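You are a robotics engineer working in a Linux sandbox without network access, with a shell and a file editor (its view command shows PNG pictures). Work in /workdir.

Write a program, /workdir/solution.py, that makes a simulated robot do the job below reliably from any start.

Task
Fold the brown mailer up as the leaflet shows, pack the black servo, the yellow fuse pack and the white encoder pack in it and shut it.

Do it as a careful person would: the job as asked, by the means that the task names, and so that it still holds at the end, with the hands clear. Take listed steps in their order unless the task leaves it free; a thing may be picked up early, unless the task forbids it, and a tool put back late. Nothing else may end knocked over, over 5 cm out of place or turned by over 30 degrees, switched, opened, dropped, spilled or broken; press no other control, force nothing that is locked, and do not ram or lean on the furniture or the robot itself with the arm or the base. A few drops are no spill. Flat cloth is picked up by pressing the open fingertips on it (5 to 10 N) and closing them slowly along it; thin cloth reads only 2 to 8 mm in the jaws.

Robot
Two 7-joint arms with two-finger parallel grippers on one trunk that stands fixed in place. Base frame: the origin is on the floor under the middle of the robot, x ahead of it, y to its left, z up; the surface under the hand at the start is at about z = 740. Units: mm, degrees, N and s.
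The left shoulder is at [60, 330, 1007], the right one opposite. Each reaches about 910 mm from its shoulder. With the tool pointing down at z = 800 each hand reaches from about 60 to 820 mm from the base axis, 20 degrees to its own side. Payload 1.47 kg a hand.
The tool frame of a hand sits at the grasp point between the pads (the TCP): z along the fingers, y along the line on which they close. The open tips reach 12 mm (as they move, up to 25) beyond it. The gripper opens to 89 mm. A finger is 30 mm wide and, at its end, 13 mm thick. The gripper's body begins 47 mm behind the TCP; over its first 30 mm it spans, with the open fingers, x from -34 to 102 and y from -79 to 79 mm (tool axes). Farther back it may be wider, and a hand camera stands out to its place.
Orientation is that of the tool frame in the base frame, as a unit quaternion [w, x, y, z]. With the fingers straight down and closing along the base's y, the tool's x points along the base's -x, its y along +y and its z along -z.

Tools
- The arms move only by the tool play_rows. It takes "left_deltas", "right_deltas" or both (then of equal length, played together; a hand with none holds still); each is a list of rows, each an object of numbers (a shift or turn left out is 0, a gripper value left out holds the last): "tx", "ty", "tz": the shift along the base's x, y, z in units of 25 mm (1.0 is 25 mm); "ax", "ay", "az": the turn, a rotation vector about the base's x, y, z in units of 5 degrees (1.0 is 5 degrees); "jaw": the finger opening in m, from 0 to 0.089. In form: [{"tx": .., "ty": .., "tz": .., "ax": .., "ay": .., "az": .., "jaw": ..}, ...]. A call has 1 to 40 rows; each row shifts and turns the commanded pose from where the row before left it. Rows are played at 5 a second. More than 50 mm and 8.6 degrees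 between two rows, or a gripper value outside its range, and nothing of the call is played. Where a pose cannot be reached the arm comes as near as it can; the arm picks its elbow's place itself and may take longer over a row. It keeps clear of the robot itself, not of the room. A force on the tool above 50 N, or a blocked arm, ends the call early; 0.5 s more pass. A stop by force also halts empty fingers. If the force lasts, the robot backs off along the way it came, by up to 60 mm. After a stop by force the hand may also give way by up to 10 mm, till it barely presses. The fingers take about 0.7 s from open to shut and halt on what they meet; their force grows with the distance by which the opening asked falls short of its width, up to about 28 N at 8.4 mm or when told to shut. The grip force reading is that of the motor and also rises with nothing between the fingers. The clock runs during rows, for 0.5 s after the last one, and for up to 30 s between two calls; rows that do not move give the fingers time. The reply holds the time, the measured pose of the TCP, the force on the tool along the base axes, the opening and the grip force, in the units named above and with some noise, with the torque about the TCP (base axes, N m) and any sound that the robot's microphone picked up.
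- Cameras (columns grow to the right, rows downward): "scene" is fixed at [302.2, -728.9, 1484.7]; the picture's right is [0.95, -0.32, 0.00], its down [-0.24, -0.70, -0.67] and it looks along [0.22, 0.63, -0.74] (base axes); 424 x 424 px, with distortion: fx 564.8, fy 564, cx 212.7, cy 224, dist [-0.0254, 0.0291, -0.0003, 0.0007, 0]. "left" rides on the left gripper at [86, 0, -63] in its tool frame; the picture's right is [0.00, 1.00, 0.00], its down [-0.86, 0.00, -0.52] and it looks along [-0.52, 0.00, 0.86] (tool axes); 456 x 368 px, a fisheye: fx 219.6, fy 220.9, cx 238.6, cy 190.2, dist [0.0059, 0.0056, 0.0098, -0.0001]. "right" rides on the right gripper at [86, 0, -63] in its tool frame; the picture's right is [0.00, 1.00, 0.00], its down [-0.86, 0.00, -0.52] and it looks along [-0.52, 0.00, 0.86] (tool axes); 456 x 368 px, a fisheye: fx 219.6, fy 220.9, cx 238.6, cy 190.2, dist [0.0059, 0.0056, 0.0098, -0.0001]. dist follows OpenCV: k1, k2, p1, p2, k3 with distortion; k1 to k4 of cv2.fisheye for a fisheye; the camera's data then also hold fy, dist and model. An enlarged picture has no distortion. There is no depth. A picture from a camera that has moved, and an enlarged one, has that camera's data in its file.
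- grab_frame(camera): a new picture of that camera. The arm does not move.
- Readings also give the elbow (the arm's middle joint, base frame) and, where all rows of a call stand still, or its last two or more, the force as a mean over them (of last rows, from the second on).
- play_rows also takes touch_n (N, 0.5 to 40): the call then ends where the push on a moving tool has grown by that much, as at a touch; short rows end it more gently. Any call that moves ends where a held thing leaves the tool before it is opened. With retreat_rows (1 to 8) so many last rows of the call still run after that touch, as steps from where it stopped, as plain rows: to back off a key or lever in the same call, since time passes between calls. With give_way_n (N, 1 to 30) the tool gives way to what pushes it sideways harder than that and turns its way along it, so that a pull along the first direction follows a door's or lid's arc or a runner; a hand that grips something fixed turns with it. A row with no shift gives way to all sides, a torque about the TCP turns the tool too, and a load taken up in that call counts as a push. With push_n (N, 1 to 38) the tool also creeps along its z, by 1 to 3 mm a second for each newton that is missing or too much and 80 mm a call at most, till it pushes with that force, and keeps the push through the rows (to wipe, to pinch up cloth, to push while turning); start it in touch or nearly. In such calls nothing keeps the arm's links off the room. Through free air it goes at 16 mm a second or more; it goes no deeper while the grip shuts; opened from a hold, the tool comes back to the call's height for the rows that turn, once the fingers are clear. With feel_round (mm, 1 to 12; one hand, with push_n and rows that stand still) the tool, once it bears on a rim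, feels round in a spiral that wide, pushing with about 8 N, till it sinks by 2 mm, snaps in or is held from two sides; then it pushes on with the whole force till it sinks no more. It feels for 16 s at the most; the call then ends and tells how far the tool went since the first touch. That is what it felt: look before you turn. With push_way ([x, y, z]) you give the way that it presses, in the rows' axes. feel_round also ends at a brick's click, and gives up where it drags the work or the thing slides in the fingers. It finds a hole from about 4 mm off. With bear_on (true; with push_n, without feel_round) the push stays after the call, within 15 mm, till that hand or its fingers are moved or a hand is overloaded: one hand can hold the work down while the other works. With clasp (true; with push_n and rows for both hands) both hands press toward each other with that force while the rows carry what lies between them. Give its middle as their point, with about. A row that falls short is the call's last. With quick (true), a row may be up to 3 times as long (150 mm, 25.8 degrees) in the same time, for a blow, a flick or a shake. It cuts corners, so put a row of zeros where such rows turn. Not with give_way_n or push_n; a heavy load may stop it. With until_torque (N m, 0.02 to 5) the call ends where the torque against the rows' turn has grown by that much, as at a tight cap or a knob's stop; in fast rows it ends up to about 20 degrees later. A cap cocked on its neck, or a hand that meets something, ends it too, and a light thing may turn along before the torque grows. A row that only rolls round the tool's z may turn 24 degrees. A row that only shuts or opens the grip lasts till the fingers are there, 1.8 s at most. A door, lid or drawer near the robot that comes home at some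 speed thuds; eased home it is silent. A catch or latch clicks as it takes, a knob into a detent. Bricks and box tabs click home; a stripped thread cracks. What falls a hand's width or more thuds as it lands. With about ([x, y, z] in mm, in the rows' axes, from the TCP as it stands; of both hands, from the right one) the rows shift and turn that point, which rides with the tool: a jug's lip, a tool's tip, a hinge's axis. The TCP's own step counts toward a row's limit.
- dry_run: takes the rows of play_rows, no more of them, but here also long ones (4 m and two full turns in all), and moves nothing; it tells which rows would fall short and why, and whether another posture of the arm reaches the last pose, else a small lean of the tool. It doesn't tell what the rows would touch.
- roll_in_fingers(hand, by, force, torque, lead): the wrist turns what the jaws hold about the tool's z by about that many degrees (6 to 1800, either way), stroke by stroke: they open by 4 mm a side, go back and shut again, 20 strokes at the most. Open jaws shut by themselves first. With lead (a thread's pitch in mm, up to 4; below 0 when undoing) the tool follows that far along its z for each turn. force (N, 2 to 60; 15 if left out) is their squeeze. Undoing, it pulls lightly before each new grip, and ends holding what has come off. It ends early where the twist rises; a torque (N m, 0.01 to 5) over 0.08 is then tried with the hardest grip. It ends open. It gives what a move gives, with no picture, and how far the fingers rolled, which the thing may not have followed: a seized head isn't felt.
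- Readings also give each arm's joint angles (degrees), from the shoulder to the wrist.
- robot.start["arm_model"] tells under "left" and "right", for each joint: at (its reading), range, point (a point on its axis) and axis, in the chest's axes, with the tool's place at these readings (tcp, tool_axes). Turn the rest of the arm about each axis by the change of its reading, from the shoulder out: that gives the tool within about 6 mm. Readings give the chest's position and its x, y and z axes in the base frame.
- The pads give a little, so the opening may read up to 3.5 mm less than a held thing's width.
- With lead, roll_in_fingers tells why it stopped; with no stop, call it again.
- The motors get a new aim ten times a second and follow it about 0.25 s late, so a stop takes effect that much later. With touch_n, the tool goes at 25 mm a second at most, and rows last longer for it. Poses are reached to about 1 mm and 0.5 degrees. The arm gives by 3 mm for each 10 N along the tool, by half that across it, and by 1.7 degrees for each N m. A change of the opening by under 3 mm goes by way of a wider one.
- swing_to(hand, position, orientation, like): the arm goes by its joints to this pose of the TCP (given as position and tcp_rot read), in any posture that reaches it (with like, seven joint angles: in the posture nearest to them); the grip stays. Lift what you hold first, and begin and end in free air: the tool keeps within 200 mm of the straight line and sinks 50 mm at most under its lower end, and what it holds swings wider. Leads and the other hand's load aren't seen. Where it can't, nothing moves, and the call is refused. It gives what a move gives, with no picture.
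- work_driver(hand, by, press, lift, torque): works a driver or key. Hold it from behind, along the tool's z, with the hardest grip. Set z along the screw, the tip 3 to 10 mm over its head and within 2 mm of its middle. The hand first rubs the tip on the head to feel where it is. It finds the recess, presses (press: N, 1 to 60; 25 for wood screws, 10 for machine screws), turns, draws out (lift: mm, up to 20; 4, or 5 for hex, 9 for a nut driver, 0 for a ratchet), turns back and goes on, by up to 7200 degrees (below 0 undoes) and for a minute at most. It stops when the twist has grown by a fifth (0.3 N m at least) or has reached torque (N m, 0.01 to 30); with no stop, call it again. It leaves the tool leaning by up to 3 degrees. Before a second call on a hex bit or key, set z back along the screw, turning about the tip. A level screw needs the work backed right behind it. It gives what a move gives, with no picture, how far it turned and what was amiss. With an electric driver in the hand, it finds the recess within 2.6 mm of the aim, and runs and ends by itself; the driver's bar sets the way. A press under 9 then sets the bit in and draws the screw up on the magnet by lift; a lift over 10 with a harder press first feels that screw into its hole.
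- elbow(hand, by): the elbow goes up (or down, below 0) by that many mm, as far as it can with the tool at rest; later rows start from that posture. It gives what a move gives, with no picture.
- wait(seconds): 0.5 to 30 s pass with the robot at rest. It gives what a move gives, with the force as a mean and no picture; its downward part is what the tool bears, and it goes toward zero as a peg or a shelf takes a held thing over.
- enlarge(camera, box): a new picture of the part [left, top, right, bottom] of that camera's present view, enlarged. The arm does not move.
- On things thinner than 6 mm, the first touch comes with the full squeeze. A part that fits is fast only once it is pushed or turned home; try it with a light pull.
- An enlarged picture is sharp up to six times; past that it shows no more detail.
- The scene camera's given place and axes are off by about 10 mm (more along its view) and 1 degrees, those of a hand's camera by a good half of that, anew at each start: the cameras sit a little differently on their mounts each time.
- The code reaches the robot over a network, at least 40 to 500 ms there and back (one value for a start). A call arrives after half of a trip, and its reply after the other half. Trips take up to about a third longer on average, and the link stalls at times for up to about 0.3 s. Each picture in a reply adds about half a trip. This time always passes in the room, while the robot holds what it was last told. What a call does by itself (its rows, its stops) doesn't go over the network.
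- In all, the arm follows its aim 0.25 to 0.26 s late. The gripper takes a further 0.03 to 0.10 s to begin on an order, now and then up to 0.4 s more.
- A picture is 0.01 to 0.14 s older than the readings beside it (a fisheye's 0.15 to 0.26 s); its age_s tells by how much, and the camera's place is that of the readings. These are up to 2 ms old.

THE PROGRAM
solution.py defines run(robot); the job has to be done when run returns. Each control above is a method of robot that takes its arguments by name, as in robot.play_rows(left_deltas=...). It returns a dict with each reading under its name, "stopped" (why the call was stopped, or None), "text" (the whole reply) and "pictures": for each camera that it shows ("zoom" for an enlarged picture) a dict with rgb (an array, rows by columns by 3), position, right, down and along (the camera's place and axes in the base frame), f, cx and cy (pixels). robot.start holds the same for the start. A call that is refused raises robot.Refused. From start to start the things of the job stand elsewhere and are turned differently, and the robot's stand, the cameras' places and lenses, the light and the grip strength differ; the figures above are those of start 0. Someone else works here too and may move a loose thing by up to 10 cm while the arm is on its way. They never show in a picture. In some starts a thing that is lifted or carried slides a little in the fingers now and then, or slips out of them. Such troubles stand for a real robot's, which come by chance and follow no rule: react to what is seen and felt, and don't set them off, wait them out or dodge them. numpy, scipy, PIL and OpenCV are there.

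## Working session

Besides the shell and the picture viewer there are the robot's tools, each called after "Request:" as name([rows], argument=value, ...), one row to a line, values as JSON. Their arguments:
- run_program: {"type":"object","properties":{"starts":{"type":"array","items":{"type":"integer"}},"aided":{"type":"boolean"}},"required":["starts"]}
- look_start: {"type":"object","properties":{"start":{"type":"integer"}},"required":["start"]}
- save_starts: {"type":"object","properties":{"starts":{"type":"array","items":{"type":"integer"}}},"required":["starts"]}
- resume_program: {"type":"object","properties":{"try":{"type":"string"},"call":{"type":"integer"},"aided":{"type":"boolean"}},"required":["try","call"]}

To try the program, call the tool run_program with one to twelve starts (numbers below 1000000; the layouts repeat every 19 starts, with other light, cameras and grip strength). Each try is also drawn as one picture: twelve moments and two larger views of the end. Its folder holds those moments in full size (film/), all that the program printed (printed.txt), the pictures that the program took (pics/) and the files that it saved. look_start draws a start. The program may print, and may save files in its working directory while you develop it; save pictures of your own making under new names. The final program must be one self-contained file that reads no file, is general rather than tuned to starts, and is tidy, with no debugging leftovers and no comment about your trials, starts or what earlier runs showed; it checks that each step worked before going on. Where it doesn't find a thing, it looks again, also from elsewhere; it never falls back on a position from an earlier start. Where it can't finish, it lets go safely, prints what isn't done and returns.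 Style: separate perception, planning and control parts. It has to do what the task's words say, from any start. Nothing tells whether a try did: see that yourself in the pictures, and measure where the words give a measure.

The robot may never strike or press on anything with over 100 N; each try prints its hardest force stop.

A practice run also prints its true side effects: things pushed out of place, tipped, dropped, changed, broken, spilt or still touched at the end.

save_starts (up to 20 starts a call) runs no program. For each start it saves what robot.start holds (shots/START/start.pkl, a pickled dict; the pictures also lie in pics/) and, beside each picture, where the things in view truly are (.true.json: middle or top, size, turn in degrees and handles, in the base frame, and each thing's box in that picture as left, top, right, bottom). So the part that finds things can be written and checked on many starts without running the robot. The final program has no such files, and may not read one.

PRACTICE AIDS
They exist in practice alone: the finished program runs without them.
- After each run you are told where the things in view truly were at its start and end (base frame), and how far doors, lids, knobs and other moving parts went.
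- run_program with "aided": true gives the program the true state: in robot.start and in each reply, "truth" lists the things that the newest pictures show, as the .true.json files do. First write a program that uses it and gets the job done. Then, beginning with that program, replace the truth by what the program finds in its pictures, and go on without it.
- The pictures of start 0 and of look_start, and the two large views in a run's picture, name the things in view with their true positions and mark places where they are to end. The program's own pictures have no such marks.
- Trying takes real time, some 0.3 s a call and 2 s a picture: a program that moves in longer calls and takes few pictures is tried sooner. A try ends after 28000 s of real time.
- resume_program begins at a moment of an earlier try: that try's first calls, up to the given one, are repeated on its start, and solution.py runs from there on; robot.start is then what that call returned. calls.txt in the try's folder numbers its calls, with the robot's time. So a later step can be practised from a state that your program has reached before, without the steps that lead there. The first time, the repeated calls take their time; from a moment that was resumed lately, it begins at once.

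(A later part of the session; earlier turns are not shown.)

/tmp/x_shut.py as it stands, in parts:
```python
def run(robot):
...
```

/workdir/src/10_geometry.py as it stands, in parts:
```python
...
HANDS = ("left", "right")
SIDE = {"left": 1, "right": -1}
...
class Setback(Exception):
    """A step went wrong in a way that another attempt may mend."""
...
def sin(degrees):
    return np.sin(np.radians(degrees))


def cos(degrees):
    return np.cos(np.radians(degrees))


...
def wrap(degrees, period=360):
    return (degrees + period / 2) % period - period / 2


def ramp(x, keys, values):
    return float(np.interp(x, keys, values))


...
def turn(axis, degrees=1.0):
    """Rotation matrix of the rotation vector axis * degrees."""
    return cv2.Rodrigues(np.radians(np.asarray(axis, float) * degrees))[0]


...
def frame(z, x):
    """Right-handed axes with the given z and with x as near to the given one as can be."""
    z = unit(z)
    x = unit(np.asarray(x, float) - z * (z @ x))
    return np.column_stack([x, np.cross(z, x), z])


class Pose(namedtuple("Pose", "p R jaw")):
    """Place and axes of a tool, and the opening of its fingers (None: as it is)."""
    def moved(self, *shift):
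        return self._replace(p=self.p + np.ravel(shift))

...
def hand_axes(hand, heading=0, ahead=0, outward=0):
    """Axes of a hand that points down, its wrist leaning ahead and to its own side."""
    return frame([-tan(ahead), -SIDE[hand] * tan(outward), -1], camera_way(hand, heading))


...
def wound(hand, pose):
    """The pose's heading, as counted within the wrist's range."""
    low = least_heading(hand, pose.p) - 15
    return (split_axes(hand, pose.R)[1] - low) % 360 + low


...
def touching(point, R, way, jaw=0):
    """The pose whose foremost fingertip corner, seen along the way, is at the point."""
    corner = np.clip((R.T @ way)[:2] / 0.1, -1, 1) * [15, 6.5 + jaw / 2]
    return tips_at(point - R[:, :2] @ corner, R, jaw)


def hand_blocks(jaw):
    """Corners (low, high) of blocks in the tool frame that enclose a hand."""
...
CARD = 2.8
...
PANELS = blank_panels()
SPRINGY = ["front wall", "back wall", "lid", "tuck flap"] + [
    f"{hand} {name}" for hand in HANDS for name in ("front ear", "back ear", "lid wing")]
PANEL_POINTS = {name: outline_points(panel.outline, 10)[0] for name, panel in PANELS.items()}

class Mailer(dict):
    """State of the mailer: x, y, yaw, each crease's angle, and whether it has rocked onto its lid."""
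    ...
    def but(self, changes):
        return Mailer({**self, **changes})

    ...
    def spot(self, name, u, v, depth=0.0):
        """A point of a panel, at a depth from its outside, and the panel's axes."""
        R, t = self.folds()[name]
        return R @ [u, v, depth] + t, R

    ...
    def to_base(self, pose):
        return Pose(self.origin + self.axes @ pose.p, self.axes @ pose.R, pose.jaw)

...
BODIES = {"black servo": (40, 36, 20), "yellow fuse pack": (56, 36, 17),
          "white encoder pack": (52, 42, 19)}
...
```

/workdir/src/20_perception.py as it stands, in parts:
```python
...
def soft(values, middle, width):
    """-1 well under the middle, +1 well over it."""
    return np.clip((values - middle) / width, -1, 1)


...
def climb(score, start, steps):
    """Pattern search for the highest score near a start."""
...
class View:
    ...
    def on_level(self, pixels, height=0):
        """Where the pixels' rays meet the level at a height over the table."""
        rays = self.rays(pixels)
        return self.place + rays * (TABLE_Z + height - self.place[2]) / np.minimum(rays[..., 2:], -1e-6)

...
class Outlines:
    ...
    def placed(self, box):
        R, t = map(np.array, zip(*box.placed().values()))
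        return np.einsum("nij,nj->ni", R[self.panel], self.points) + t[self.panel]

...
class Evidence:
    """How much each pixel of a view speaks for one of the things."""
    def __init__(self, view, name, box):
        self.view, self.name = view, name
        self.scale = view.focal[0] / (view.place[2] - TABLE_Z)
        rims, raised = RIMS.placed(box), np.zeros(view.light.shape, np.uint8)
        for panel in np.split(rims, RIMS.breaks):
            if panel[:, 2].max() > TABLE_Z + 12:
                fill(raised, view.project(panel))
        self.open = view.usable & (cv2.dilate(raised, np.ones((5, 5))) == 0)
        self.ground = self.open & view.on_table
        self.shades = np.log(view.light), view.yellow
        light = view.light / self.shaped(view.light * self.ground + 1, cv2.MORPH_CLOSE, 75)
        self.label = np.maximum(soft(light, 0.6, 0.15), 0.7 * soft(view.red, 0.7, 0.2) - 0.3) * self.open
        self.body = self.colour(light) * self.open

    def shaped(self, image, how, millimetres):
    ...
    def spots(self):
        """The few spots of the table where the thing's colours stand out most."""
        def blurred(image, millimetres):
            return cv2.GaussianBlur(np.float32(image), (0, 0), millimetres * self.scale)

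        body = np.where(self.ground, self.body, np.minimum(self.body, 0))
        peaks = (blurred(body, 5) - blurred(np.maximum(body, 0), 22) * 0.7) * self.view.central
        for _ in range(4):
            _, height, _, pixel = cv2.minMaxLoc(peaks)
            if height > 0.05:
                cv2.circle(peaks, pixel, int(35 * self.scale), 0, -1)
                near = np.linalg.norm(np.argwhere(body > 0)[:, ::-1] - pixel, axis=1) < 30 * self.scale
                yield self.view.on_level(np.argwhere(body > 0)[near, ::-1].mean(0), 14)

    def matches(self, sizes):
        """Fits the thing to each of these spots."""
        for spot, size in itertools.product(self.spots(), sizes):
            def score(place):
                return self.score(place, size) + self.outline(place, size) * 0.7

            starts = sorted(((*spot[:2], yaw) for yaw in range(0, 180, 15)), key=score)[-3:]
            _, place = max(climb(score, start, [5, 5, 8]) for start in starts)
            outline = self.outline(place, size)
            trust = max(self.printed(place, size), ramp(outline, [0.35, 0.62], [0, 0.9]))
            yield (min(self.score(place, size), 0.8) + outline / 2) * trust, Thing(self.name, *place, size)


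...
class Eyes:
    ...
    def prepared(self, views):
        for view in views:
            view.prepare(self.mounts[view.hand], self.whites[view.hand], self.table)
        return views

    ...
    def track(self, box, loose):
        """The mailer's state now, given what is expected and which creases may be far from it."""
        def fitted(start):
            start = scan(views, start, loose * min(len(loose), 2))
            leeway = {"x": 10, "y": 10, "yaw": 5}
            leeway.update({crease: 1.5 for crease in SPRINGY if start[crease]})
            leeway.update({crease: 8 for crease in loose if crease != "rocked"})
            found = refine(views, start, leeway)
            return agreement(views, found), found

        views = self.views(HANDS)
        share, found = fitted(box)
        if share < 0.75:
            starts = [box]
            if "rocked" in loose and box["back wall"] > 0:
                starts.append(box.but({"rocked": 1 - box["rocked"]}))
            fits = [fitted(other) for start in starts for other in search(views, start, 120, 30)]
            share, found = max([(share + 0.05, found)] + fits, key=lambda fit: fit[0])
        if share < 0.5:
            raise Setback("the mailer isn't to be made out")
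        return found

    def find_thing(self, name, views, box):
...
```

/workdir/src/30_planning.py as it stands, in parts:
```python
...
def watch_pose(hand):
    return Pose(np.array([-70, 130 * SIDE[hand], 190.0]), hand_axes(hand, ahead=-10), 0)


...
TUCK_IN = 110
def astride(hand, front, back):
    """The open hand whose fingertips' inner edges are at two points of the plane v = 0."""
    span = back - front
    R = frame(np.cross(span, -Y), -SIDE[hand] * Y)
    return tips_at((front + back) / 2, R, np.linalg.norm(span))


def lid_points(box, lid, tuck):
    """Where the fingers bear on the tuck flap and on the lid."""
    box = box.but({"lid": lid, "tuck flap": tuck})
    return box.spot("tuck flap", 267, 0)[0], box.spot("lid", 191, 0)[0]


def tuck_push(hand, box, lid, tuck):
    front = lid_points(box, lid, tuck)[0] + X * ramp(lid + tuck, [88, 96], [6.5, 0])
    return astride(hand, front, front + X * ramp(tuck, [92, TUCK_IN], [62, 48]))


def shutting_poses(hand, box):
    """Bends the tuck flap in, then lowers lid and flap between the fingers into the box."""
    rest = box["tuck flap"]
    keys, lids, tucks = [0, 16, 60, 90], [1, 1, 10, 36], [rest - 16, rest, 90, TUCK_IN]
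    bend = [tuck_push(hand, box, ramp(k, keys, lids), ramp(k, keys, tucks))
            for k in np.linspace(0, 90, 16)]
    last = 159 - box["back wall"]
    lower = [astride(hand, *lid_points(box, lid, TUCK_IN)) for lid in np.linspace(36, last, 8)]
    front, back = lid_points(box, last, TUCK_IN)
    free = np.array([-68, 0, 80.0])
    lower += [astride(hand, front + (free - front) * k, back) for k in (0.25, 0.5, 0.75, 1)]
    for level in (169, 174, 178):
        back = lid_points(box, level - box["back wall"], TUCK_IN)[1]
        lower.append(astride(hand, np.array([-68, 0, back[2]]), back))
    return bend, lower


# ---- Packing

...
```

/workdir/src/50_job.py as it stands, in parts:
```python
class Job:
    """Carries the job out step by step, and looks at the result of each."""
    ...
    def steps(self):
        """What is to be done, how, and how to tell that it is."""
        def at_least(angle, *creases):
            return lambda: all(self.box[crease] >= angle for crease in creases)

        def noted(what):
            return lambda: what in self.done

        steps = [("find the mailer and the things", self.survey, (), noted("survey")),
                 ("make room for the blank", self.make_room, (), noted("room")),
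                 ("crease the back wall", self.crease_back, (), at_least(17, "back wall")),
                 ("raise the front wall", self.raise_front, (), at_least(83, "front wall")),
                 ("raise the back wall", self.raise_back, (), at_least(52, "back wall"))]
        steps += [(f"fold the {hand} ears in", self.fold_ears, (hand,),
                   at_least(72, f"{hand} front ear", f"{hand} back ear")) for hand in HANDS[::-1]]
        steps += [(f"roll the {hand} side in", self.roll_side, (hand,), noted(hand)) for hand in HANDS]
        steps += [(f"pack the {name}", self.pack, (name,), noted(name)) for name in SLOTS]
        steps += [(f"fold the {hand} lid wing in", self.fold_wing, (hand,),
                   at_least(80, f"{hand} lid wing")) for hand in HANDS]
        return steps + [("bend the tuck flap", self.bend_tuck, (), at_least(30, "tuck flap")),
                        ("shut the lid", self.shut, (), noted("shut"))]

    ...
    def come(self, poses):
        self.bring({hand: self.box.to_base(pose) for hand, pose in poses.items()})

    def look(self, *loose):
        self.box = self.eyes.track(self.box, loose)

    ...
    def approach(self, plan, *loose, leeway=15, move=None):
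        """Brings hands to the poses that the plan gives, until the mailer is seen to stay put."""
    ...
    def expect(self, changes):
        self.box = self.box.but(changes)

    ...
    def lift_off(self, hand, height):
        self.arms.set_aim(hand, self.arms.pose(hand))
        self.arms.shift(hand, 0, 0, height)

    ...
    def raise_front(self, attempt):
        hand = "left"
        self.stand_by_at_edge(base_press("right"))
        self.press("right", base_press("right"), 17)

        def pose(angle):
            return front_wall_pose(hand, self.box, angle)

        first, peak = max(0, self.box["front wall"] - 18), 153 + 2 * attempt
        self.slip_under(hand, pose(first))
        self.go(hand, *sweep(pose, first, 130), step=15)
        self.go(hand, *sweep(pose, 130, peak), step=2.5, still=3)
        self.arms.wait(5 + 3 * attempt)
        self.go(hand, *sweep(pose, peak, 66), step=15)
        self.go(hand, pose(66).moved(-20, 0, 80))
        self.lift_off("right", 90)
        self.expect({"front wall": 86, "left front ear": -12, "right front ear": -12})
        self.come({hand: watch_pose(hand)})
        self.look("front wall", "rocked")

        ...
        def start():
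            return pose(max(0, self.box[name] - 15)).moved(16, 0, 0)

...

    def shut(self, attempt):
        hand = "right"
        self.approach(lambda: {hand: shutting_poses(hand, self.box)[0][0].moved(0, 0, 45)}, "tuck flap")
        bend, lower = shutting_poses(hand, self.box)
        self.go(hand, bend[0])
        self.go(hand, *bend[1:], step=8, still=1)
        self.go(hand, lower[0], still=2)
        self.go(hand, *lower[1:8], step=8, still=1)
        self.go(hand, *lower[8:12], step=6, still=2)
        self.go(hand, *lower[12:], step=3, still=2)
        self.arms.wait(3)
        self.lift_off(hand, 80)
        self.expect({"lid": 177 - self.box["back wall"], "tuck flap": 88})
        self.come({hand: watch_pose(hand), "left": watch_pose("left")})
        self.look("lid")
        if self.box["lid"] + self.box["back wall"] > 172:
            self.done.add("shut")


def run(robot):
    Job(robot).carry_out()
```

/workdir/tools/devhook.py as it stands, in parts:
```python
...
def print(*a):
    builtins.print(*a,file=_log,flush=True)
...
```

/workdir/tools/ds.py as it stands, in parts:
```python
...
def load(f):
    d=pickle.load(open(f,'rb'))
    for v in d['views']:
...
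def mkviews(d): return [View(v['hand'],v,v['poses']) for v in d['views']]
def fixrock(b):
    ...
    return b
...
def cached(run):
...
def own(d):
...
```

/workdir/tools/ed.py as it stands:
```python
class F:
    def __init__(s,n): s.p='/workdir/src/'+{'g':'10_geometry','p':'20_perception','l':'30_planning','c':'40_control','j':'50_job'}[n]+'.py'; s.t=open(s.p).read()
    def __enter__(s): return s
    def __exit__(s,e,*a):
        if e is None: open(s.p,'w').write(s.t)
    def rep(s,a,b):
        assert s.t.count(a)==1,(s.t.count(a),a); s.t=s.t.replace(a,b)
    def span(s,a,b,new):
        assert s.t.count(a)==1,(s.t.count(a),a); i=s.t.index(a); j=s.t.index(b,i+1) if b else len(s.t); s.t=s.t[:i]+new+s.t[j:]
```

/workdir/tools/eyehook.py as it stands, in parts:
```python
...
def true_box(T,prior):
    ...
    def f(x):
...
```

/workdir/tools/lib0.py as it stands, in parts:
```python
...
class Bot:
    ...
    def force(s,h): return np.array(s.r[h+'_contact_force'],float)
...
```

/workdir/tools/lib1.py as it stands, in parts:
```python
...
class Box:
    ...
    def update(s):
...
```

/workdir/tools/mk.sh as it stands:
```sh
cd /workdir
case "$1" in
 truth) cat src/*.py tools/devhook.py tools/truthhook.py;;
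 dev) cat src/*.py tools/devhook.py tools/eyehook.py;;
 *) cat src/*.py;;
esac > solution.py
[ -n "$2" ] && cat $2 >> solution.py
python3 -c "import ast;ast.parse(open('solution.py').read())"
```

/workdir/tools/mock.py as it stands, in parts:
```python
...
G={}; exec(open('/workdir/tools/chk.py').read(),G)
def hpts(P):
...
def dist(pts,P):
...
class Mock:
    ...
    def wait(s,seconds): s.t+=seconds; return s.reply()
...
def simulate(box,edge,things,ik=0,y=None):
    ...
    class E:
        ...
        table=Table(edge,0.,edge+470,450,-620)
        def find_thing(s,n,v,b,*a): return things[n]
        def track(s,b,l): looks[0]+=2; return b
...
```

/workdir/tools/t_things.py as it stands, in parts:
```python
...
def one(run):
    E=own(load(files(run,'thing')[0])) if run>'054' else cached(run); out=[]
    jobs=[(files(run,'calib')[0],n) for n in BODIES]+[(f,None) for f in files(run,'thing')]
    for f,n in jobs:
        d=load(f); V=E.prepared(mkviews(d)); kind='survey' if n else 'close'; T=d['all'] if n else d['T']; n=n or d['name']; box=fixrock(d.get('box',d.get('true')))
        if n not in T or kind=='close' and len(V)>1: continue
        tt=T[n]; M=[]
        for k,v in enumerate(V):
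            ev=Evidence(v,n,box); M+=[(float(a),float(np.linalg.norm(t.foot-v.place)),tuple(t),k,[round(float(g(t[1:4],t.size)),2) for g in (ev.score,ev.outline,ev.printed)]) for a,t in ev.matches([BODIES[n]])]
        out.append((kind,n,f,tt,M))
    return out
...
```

```bash
cd /workdir; cat > /tmp/bs.py <<'E'
import sys; sys.argv=['x']
exec(open('/workdir/tools/mock.py').read().split("if __name__")[0])
box=Mailer(x=480,y=-15,yaw=0,**{'back wall':82,'front wall':86,'tuck flap':47},**{f'{h} {n}':a for h in HANDS for n,a in(('outer wall',90),('wall top',86),('inner wall',94),('front ear',90),('back ear',90),('lid wing',92))})
def dense(box):
    o=[]
    for n,(R,t) in box.placed().items():
        c=np.float32(PANELS[n].outline); lo,hi=c.min(0),c.max(0)
        g=[(u,v,0) for u in np.arange(lo[0],hi[0]+1,6) for v in np.arange(lo[1],hi[1]+1,6) if cv2.pointPolygonTest(c,(float(u),float(v)),False)>=0]
        o.append(np.array(g)@R.T+t)
    return np.vstack(o)
D=dense(box); bend,lower=shutting_poses('right',box); RP=[box.to_base(p) for p in (bend+lower)[::3]]
def body(pts,P):
    lo,hi=hand_blocks(0); k=[i for i in range(len(lo)) if i not in(0,1,4,5)]; l=((pts-P.p)@P.R)[:,None]; return np.linalg.norm(np.maximum(0,np.maximum(lo[k]-l,l-hi[k])),axis=2).min()
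for tilt,swing,roll,v in itertools.product((30,40),(25,35),(15,30),(20,35)):
    z=np.array([-cos(tilt)*sin(swing),-cos(tilt)*cos(swing),-sin(tilt)]); R=frame(z,Z); R=max([R@turn(Z,roll),R@turn(Z,-roll)],key=lambda R:R[0,0])
    pt,ax=box.spot('back wall',96,v); P=box.to_base(touching(pt,R,ax[:,2])); h=hpts(P)
    out=[]
    for y in(-40,40):
        Q=P.moved(10,y+15,0); q,e=G['natural']('left',Q.p,Q.R); out.append((np.round(q).astype(int).tolist(),round(e,1)))
    print(tilt,swing,roll,v,'body %.0f table %.0f hands %.0f head %.0f'%(body(D,P),h[:,2].min()-740,min(dist(h,r) for r in RP),wound('left',P)),out[0],out[1][1])
E
python3 /tmp/bs.py; cat /tmp/things.out
```

```text
30 25 15 20 body 0 table 15 hands 31 head 80 ([1, 53, 19, 86, 48, 67, -116], np.float64(0.0)) 0.0
30 25 15 35 body 0 table 15 hands 43 head 80 ([-1, 53, 19, 87, 47, 68, -116], np.float64(0.0)) 0.0
30 25 30 20 body 0 table 35 hands 18 head 95 ([2, 52, 19, 84, 48, 68, -98], np.float64(0.0)) 0.0
30 25 30 35 body 0 table 35 hands 25 head 95 ([0, 52, 19, 86, 48, 68, -99], np.float64(0.0)) 0.0
30 35 15 20 body 1 table 13 hands 29 head 70 ([3, 61, 17, 71, 41, 79, -114], np.float64(0.0)) 0.0
30 35 15 35 body 3 table 13 hands 39 head 70 ([2, 60, 17, 73, 40, 79, -115], np.float64(0.0)) 0.0
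30 35 30 20 body 0 table 30 hands 21 head 85 ([4, 60, 17, 71, 41, 79, -97], np.float64(0.0)) 0.0
30 35 30 35 body 0 table 30 hands 24 head 85 ([3, 59, 18, 72, 41, 79, -98], np.float64(0.0)) 0.0
40 25 15 20 body 0 table 16 hands 13 head 80 ([2, 48, 20, 90, 41, 60, -110], np.float64(0.0)) 0.0
40 25 15 35 body 0 table 16 hands 25 head 80 ([0, 48, 20, 91, 40, 60, -111], np.float64(0.0)) 0.0
40 25 30 20 body 0 table 36 hands 4 head 95 ([3, 48, 21, 88, 41, 60, -92], np.float64(0.0)) 0.0
40 25 30 35 body 0 table 36 hands 11 head 95 ([2, 47, 21, 89, 40, 61, -93], np.float64(0.0)) 0.0
40 35 15 20 body 0 table 16 hands 12 head 70 ([4, 55, 19, 78, 34, 71, -110], np.float64(0.0)) 0.0
40 35 15 35 body 0 table 16 hands 22 head 70 ([3, 54, 19, 79, 34, 71, -111], np.float64(0.0)) 0.0
40 35 30 20 body 0 table 26 hands 12 head 85 ([5, 54, 19, 78, 35, 71, -94], np.float64(0.0)) 0.0
40 35 30 35 body 0 table 26 hands 14 head 85 ([3, 53, 19, 79, 34, 71, -95], np.float64(0.0)) 0.0
```

```bash
cd /workdir; sed -i '/^for tilt,swing/,$d' /tmp/bs.py; cat >> /tmp/bs.py <<'E'
for head,ahead,outw,v in itertools.product((170,190,210),(32,38),(25,45),(25,)):
    R=hand_axes('left',head,ahead,outw)
    pt,ax=box.spot('back wall',84,v); P=box.to_base(touching(pt,R,ax[:,2])); h=hpts(P)
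    out=[]
    for y in(-40,40):
        Q=P.moved(10,y+15,0); q,e=G['natural']('left',Q.p,Q.R); out.append((np.round(q).astype(int).tolist(),float(round(e,1))))
    print(head,ahead,outw,v,'body %.0f table %.0f hands %.0f'%(body(D,P),h[:,2].min()-740,min(dist(h,r) for r in RP)),out[0],out[1][1])
E
python3 /tmp/bs.py; cat /tmp/things.out; grep -h "start (" runs/05[24]*/log.txt | cut -c1-20 >/dev/null; python3 - <<'E'
import pickle
d=pickle.load(open('/workdir/shots/0/start.pkl','rb')); print([j['range'] for j in d['arm_model']['left']['joints']] if 'joints' in d['arm_model']['left'] else d['arm_model']['left'].keys())
E
```

```text
170 32 25 25 body 0 table 12 hands 30 ([12, 61, 17, 61, 17, 80, 0], 0.0) 0.0
170 32 45 25 body 0 table 1 hands 34 ([4, 54, 19, 79, 36, 67, -20], 0.0) 0.0
170 38 25 25 body 5 table 9 hands 36 ([14, 71, 16, 43, 18, 93, 1], 0.0) 0.0
170 38 45 25 body 2 table -3 hands 37 ([6, 60, 17, 70, 34, 76, -18], 0.0) 0.0
190 32 25 25 body 0 table 13 hands 15 ([13, 61, 17, 60, 18, 81, 22], 0.0) 0.0
190 32 45 25 body 0 table 10 hands 40 ([5, 54, 19, 79, 36, 67, -4], 0.0) 0.0
190 38 25 25 body 11 table 11 hands 22 ([15, 72, 16, 40, 18, 94, 24], 0.0) 0.0
190 38 45 25 body 4 table 8 hands 47 ([6, 59, 17, 70, 34, 76, -1], 0.0) 0.0
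210 32 25 25 body 0 table 11 hands 20 ([12, 61, 17, 61, 17, 80, 45], 0.0) 0.0
210 32 45 25 body 2 table 10 hands 44 ([5, 54, 19, 79, 36, 67, 16], 0.0) 0.0
210 38 25 25 body 1 table 9 hands 33 ([14, 71, 16, 43, 18, 93, 50], 0.0) 0.0
210 38 45 25 body 10 table 1 hands 48 ([6, 60, 17, 70, 34, 76, 21], 0.0) 0.0
dict_keys(['at', 'range', 'point', 'axis', 'slides', 'tcp', 'tool_axes'])
```

```bash
cd /workdir; cat /tmp/things.out; cat > /tmp/e.py <<'E'
exec(open('/workdir/tools/ed.py').read())
with F('p') as f:
    f.rep('''            raise Setback("the mailer isn't to be made out")
        return found
''','''            raise Setback("the mailer isn't to be made out")
        return found.but({crease: box[crease] for crease in SMALL_FLAPS if crease not in loose})
''')
with F('g') as f:
    f.span('SPRINGY = ','PANEL_POINTS','''SMALL_FLAPS = [f"{hand} {name}" for hand in HANDS for name in ("front ear", "back ear", "lid wing")]
SPRINGY = ["front wall", "back wall", "lid", "tuck flap"] + SMALL_FLAPS
''')
with F('l') as f:
    f.span('def shutting_poses','# ---- Packing','''def backstop_pose(hand, box):
    """Fingertips behind the back wall, so that the box can't slide away under the other hand."""
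    point, axes = box.spot("back wall", 86, 20 * SIDE[hand])
    return touching(point, hand_axes(hand, 197, 38, 33), axes[:, 2])


def bending_poses(hand, box):
    """One finger bends the tuck flap in, till flap and lid stand like a roof between the fingers."""
    lid, tuck = box["lid"] + 1, box["tuck flap"]
    keys, lids, tucks = [0, 16, 60, 90], [lid, lid, 9 + lid * 0.75, 36], [tuck - 16, tuck, 90, TUCK_IN]
    return [tuck_push(hand, box, ramp(k, keys, lids), ramp(k, keys, tucks)) for k in np.linspace(0, 90, 16)]


def lowering_poses(hand, box):
    """Lowers that roof till the tuck flap's edge is inside the front wall."""
    return [astride(hand, *lid_points(box, lid, TUCK_IN)) for lid in np.linspace(36, 159 - box["back wall"], 8)]


def pressing_poses(hand, box):
    """The front finger leaves the tuck flap and the other presses the lid home."""
    front, back = lid_points(box, 159 - box["back wall"], TUCK_IN)
    free = np.array([-68, 0, 80.0])
    poses = [astride(hand, front + (free - front) * k, back) for k in (0.25, 0.5, 0.75, 1)]
    for level in (169, 174, 178):
        back = lid_points(box, level - box["back wall"], TUCK_IN)[1]
        poses.append(astride(hand, np.array([-68, 0, back[2]]), back))
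    return poses


''')
with F('j') as f:
    f.rep('at_least(83, "front wall")','at_least(75, "front wall")')
    f.rep('first, peak = max(0, self.box["front wall"] - 18), 153 + 2 * attempt','first, peak = max(0, self.box["front wall"] - 18), 153')
    f.span('    def shut(self','def run(robot)','''    def shut(self, attempt):
        hand, holder = "right", "left"

        def backstop(gap):
            return backstop_pose(holder, self.box).moved(gap, 0, 0)

        self.approach(lambda: {holder: backstop(15).moved(0, 110, 70),
                               hand: bending_poses(hand, self.box)[0].moved(0, 0, 45)}, "lid", "tuck flap")
        self.go(holder, backstop(15).moved(0, 0, 20), backstop(10))
        self.go(holder, backstop(-1), step=4, still=1)
        bend, lower, press = (poses(hand, self.box) for poses in (bending_poses, lowering_poses, pressing_poses))
        self.go(hand, bend[0])
        self.go(hand, *bend[1:], step=8, still=1)
        self.go(hand, lower[0], still=2)
        self.go(hand, *lower[1:], step=8, still=1)
        self.go(holder, backstop(15), backstop(15).moved(0, 110, 70))
        self.go(hand, *press[:4], step=6, still=2)
        self.go(hand, *press[4:], step=3, still=2)
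        self.arms.wait(3)
        self.lift_off(hand, 80)
        self.expect({"lid": 177 - self.box["back wall"], "tuck flap": 88})
        self.come({hand: watch_pose(hand), holder: watch_pose(holder)})
        self.look("lid", "tuck flap")
        if self.box["lid"] + self.box["back wall"] > 172:
            self.done.add("shut")


''')
E
python3 /tmp/e.py
cat > tools/shutlog.py <<'E'


# ---- DEV: truth at the sub-steps of shutting
def tlog(s,tag):
    T={}
    for c in ('scene',): T.update({t['name']:t for t in s.arms.robot.grab_frame(camera=c).get('truth',[])})
    if not T: return
    b=true_box(T,s.box); tip=b.spot('tuck flap',286,0)[0]; fw=b.spot('front wall',-119,0,CARD)[0]
    print('   S %-7s d(%.1f %.1f %.1f) r%.2f bw%.0f lid%.0f tuck%.0f wg %.0f %.0f tip-fw(%.0f,%.0f)'%(tag,*[b[k]-s.box[k] for k in('x','y','yaw')],b['rocked'],b['back wall'],b['lid'],b['tuck flap'],b['left lid wing'],b['right lid wing'],*(tip-fw)[[0,2]]),[s.arms.force(h).round().astype(int).tolist() for h in HANDS])
_go=Job.go
def go(s,hand,*p,**k):
    r=_go(s,hand,*p,**k)
    if getattr(s,'shutting',0): tlog(s,hand[0]+str(len(p)))
    return r
Job.go=go
_shut=Job.shut
def shut(s,attempt):
    s.shutting=1; hand='right'
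    if attempt==0 and TRIAL:
        s.approach(lambda:{'left':Pose(np.array([-60,235,140.]),hand_axes('left',0,0,25),0),hand:bending_poses(hand,s.box)[0].moved(0,0,45)},'tuck flap')
        bend,lower=bending_poses(hand,s.box),lowering_poses(hand,s.box)
        s.go(hand,bend[0]); s.go(hand,*bend[1:11],step=8); s.go(hand,*bend[11:],step=8,still=1); s.go(hand,lower[0],still=2)
        s.go(hand,*lower[1:5],step=8,still=1); b=s.box
        s.expect({'lid':58,'tuck flap':108}); s.look('lid','tuck flap'); s.box=b
        s.go(hand,*lower[3::-1],step=10); _go(s,hand,*bend[::-1],step=12); _go(s,hand,bend[0].moved(0,0,45)); tlog(s,'free')
        s.expect({'lid':15,'tuck flap':52}); s.look('lid','tuck flap')
    _shut(s,attempt)
Job.shut=shut
TRIAL=1
E
sh tools/mk.sh dev tools/shutlog.py; sed -i 's/def find_thing(s,n,v,b,\*a)/def find_thing(s,n,v,b,*a)/' tools/mock.py; python3 tools/mock.py 3 1 4 | grep -A8 -e "shut" -e Stopped -e "==" | head -30
```

```text
== layout 1
The mailer is folded, packed and shut.
edge 378 at [(473, 40), (473, 40), (470, 40)] t 538 calls 232 pics 78
  crease the back wall         l q4        -0  self.come({"left": watch_pose("left").moved(-30, 20, -30)})
  raise the front wall         hands      -16  self.go(hand, *sweep(pose, 130, peak), step=2.5, still=3)
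  raise the front wall         l q7        -1  self.go(hand, *sweep(pose, first, 130), step=15)
  raise the front wall         l q4        -1  self.slip_under(hand, pose(first))
  fold the left ears in        l q4        -2  self.go(hand, start, step=18)
  pack the yellow fuse pack    l box       -3  grasp = self.pick(hand, name, lambda thing: grasps(
  bend the tuck flap           r q6        -4  self.go(hand, *sweep(pose, self.box["tuck flap"], 102 + 4 * attempt), 
  shut the lid                 hands       -3  self.go(hand, *bend[1:], step=8, still=1)
== layout 4
The mailer is folded, packed and shut.
edge 378 at [(473, -20), (473, -20), (470, -20)] t 533 calls 232 pics 78
  raise the front wall         hands      -16  self.go(hand, *sweep(pose, 130, peak), step=2.5, still=3)
  fold the right ears in       r q4        -1  self.go(hand, start, step=18)
  fold the left ears in        l reach     -0  self.go(hand, *sweep(pose, first, 168 if end == "back" else 165), step
  fold the left ears in        l q7        -4  self.go(hand, *sweep(pose, first, 168 if end == "back" else 165), step
  shut the lid                 hands       -3  self.go(hand, *bend[1:], step=8, still=1)
```

```bash
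cd /workdir; for i in $(seq 50); do pgrep -f t_things >/dev/null || break; sleep 10; done; cat /tmp/things.out
```

```text
('close', 'black servo') 81 score min/med 0.77 1.25 false max 0.83 err med [1.4 2.5 1. ] max [ 5.9  5.4 53. ]
('close', 'white encoder pack') 55 score min/med 1.17 1.22 false max 0.51 err med [1.1 0.6 0. ] max [2.4 2.2 3. ]
('close', 'yellow fuse pack') 75 score min/med 0.81 1.28 false max 0.33 err med [0.8 0.8 1. ] max [5.5 2.7 3. ]
('survey', 'black servo') 21 score min/med 0.99 1.21 false max 0.68 err med [1.6 2.5 3. ] max [5.  3.9 7. ]
('survey', 'white encoder pack') 21 score min/med 0.66 0.99 false max 0.79 err med [1.5 0.8 1. ] max [4.1 2.2 2. ]
('survey', 'yellow fuse pack') 21 score min/med 1.04 1.17 false max 0.37 err med [1.1 0.6 1. ] max [5.8 3.6 5. ]
```

View /tmp/bad.png

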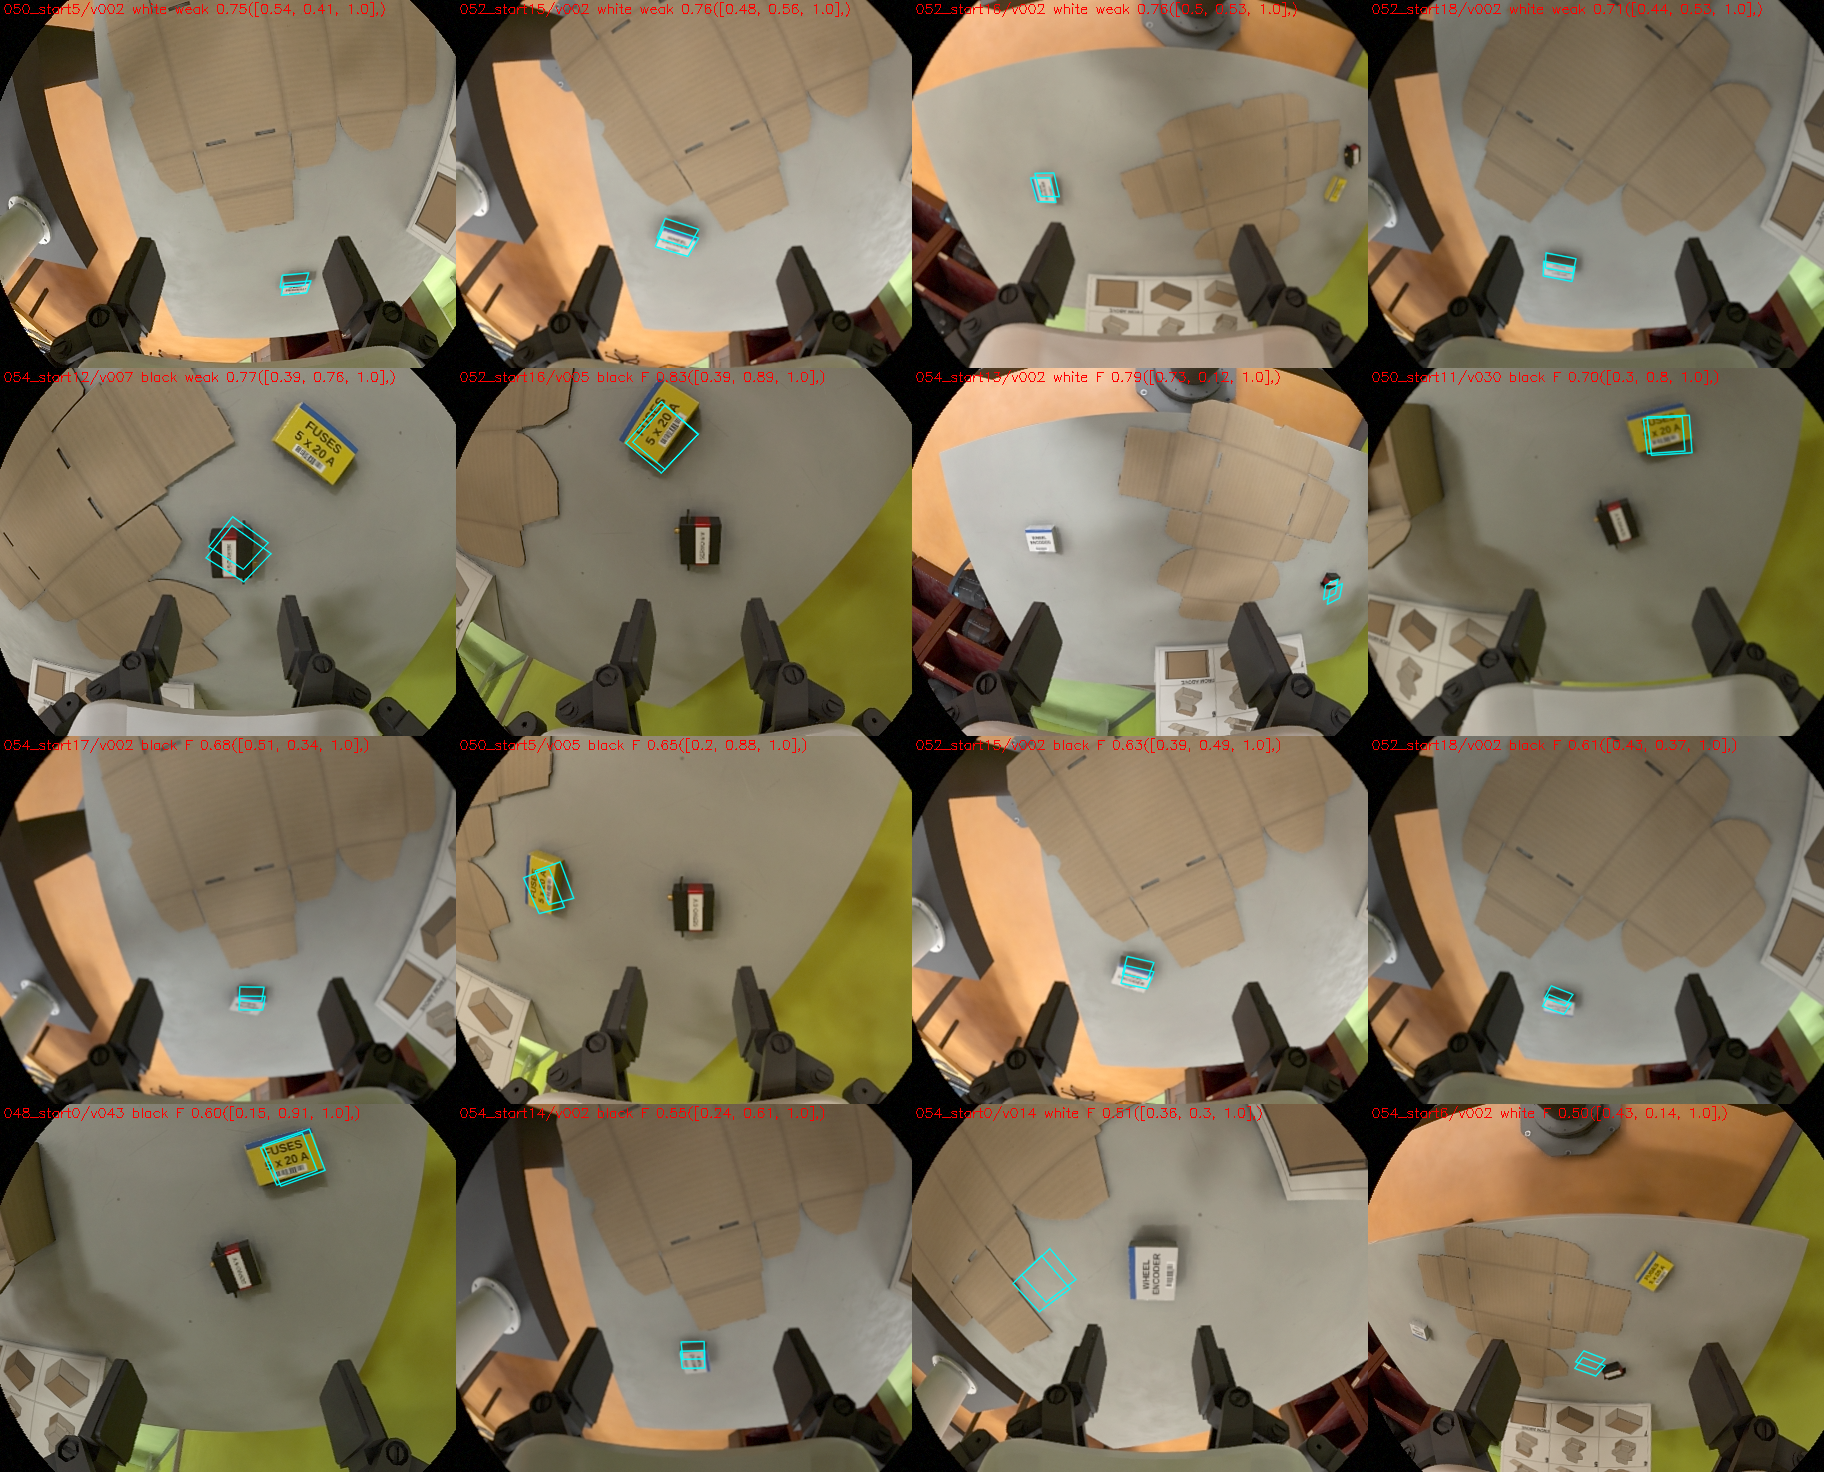

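```bash
cd /workdir; cat > /tmp/e.py <<'E'
exec(open('/workdir/tools/ed.py').read())
with F('p') as f:
    f.span('''        body = np.where(self.ground, self.body, np.minimum''','''    def matches(self, sizes):''','''        body = np.where(self.ground, self.body, np.minimum(self.body, 0))
        peaks = (blurred(body, 5) - blurred(np.maximum(body, 0), 22) * 0.7) * self.view.central
        pixels = np.argwhere(body > 0)[:, ::-1]
        for _ in range(4):
            _, height, _, peak = cv2.minMaxLoc(peaks)
            if height < 0.05:
                return
            cv2.circle(peaks, peak, int(35 * self.scale), 0, -1)
            for _ in range(3):
                distances = np.linalg.norm(pixels - peak, axis=1)
                peak = pixels[distances < distances.min() + 32 * self.scale].mean(0)
            yield self.view.on_level(peak, 14)

''')
    f.rep('''            starts = sorted(((*spot[:2], yaw) for yaw in range(0, 180, 15)), key=score)[-3:]
''','''            starts = [max(((*spot[:2], yaw + k) for k in (0, 15, 30)), key=score) for yaw in (0, 45, 90, 135)]
''')
    f.rep('''        self.label = np.maximum(soft(light, 0.6, 0.15), 0.7 * soft(view.red, 0.7, 0.2) - 0.3) * self.open
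''','''        label = np.maximum(soft(light, 0.6, 0.15), 0.7 * soft(view.red, 0.7, 0.2) - 0.3)
        self.label = np.minimum(label, soft(view.red - view.yellow, -0.6, 0.2)) * self.open
''')
E
python3 /tmp/e.py; sed -i "s/        if n not in T or kind/        if n not in T or n[0] not in os.environ.get('N','bwy') or kind/" tools/t_things.py; time python3 tools/t_things.py
```

```text
('close', 'black servo') 81 score min/med 1.02 1.25 false max 0.63 err med [1.4 2.5 1. ] max [11.2  5.5 11. ]
('close', 'white encoder pack') 55 score min/med 1.17 1.22 false max 0.49 err med [1.1 0.7 0. ] max [2.3 2.5 2. ]
('close', 'yellow fuse pack') 75 score min/med 0.81 1.28 false max 0.33 err med [0.8 0.8 1. ] max [5.  2.4 6. ]
('survey', 'black servo') 21 score min/med 0.99 1.21 false max 0.68 err med [2.  2.7 3. ] max [5.  3.9 7. ]
('survey', 'white encoder pack') 21 score min/med 0.50 0.99 false max 0.75 err med [1.3 1.5 1. ] max [5. 3. 5.]
('survey', 'yellow fuse pack') 21 score min/med 1.04 1.17 false max 0.36 err med [1.2 0.7 1. ] max [6.5 3.2 4. ]
real	6m22.363s
user	12m23.207s
sys	0m3.573s
```

```bash
cd /workdir; python3 - <<'E'
import pickle,numpy as np
R=pickle.load(open('/tmp/things.pkl','rb'))
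for kind,n,f,tt,M in R:
    ok=[m for m in M if np.hypot(m[2][1]-tt['centre'][0],m[2][2]-tt['centre'][1])<25]; no=[m for m in M if m not in ok]
    b=max(ok,key=lambda m:m[0]-m[1]/1000); e=np.round([b[2][1]-tt['centre'][0],b[2][2]-tt['centre'][1],(b[2][3]-tt['yaw']+90)%180-90],1)
    if kind=='close' and (np.hypot(*e[:2])>5.5 or abs(e[2])>5 or b[0]<1.05) or b[0]<0.75 or no and max(no)[0]>0.58: print(kind,n,f[14:],round(b[0],2),b[4],e,tt['tilt'],'d%.0f'%b[1],no and (round(max(no)[0],2),int(max(no)[1])))
E
```

```text
close black servo 048_start0/v045_thing.pkl 1.21 [0.8, 0.82, 1.0] [-3.9  2.9  7. ] 0 d212 (0.44, 198)
close black servo 050_start11/v030_thing.pkl 1.25 [0.88, 0.89, 1.0] [-1.9  5.5  2. ] 0 d242 (0.59, 233)
survey white encoder pack 050_start5/v002_calib.pkl 0.75 [0.54, 0.41, 1.0] [-0.9  0.3  0. ] 0 d448 (0.13, 482)
close black servo 050_start5/v033_thing.pkl 1.02 [0.6, 0.85, 1.0] [-11.2  -0.4   1. ] 0 d185 []
survey black servo 052_start15/v002_calib.pkl 1.21 [0.86, 0.81, 1.0] [ 1.4  2.7 -3. ] 0 d437 (0.63, 331)
close yellow fuse pack 052_start16/v007_thing.pkl 1.28 [0.91, 0.97, 1.0] [2. 2. 6.] 0 d187 (0.17, 188)
close black servo 052_start16/v035_thing.pkl 1.26 [0.88, 0.92, 1.0] [-0.3  3.  -1. ] 0 d229 (0.63, 213)
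survey black servo 052_start18/v002_calib.pkl 1.23 [0.82, 0.86, 1.0] [-2.5  3.4 -2. ] 0 d363 (0.6, 392)
survey white encoder pack 052_start18/v002_calib.pkl 0.71 [0.47, 0.48, 1.0] [ 0.2 -2.1  0. ] 0 d398 (0.11, 313)
close yellow fuse pack 052_start18/v040_thing.pkl 0.81 [0.39, 0.84, 1.0] [5.  2.2 2. ] 0 d186 []
close black servo 052_start7/v003_thing.pkl 1.27 [0.8, 0.94, 1.0] [-4.4  3.6  2. ] 0 d225 []
close black servo 052_start7/v028_thing.pkl 1.26 [0.84, 0.93, 1.0] [-5.5  0.7  1. ] 0 d184 []
close yellow fuse pack 054_start10/v041_thing.pkl 1.01 [0.55, 0.93, 1.0] [ 1.3 -0.6 -2. ] 0 d190 []
survey black servo 054_start12/v002_calib.pkl 1.22 [0.78, 0.89, 1.0] [ 0.5 -3.4  3. ] 0 d334 (0.59, 341)
survey white encoder pack 054_start13/v002_calib.pkl 1.11 [0.73, 0.75, 1.0] [-1.3  1.8  0. ] 0 d406 (0.75, 637)
survey black servo 054_start17/v002_calib.pkl 1.2 [0.8, 0.79, 1.0] [-1.  -1.4  0. ] 0 d366 (0.68, 378)
survey white encoder pack 054_start17/v002_calib.pkl 0.65 [0.44, 0.42, 1.0] [-0.1  2.6  5. ] 0 d382 (0.22, 563)
close black servo 054_start17/v033_thing.pkl 1.07 [0.69, 0.75, 1.0] [ 1.8 -5.2 11. ] 0 d191 (0.44, 255)
survey white encoder pack 054_start9/v002_calib.pkl 0.5 [0.3, 0.4, 1.0] [ 5. -3.  2.] 0 d529 (0.2, 385)
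```

```bash
cd /workdir; cat > /tmp/e.py <<'E'
exec(open('/workdir/tools/ed.py').read())
with F('p') as f:
    f.rep('''            _, place = max(climb(score, start, [5, 5, 8]) for start in starts)
''','''            top, place = max(climb(score, start, [5, 5, 8]) for start in starts)
            if top > 0.4:
                around = itertools.product(*np.add.outer(place, [-10, -5, 0, 5, 10]))
                top, place = climb(score, max(around, key=score), [3, 3, 4])
''')
E
python3 /tmp/e.py; cat > /tmp/a.py <<'E'
exec(open('/workdir/tools/ds.py').read())
for f in '048_start0/v045_thing 050_start5/v033_thing 052_start16/v007_thing 052_start18/v040_thing 052_start7/v028_thing 054_start10/v041_thing 054_start17/v033_thing 054_start12/v007_thing'.split():
    d=load(f'/workdir/runs/{f}.pkl'); E=own(d) if 'eyes' in d else cached(f.split('/')[0]); v=E.prepared(mkviews(d))[0]; t0=time.time(); ev=Evidence(v,d['name'],fixrock(d['box']))
    t=d['T'][d['name']]; a,m=max(ev.matches([BODIES[d['name']]])); print(f,d['name'],round(a,2),np.round([m.x-t['centre'][0],m.y-t['centre'][1],wrap(m.yaw-t['yaw'],180)],1),'%.1fs'%(time.time()-t0))
E
python3 /tmp/a.py
```

```text
048_start0/v045_thing black servo 1.25 [-2.   2.9 -1. ] 2.7s
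050_start5/v033_thing black servo 1.26 [-3.9  2.   3.5] 1.0s
052_start16/v007_thing yellow fuse pack 1.28 [2. 2. 6.] 2.2s
052_start18/v040_thing yellow fuse pack 0.82 [5.  2.2 2.5] 1.4s
052_start7/v028_thing black servo 1.26 [-5.5  0.7  1. ] 1.4s
054_start10/v041_thing yellow fuse pack 1.01 [ 1.3 -0.6 -2. ] 1.5s
054_start17/v033_thing black servo 1.26 [-2.1 -1.   0. ] 2.1s
054_start12/v007_thing black servo 1.25 [ 0.4 -3.2  1. ] 1.5s
```

```bash
cd /workdir; sh tools/mk.sh dev tools/shutlog.py
```

```text
(no output)
```

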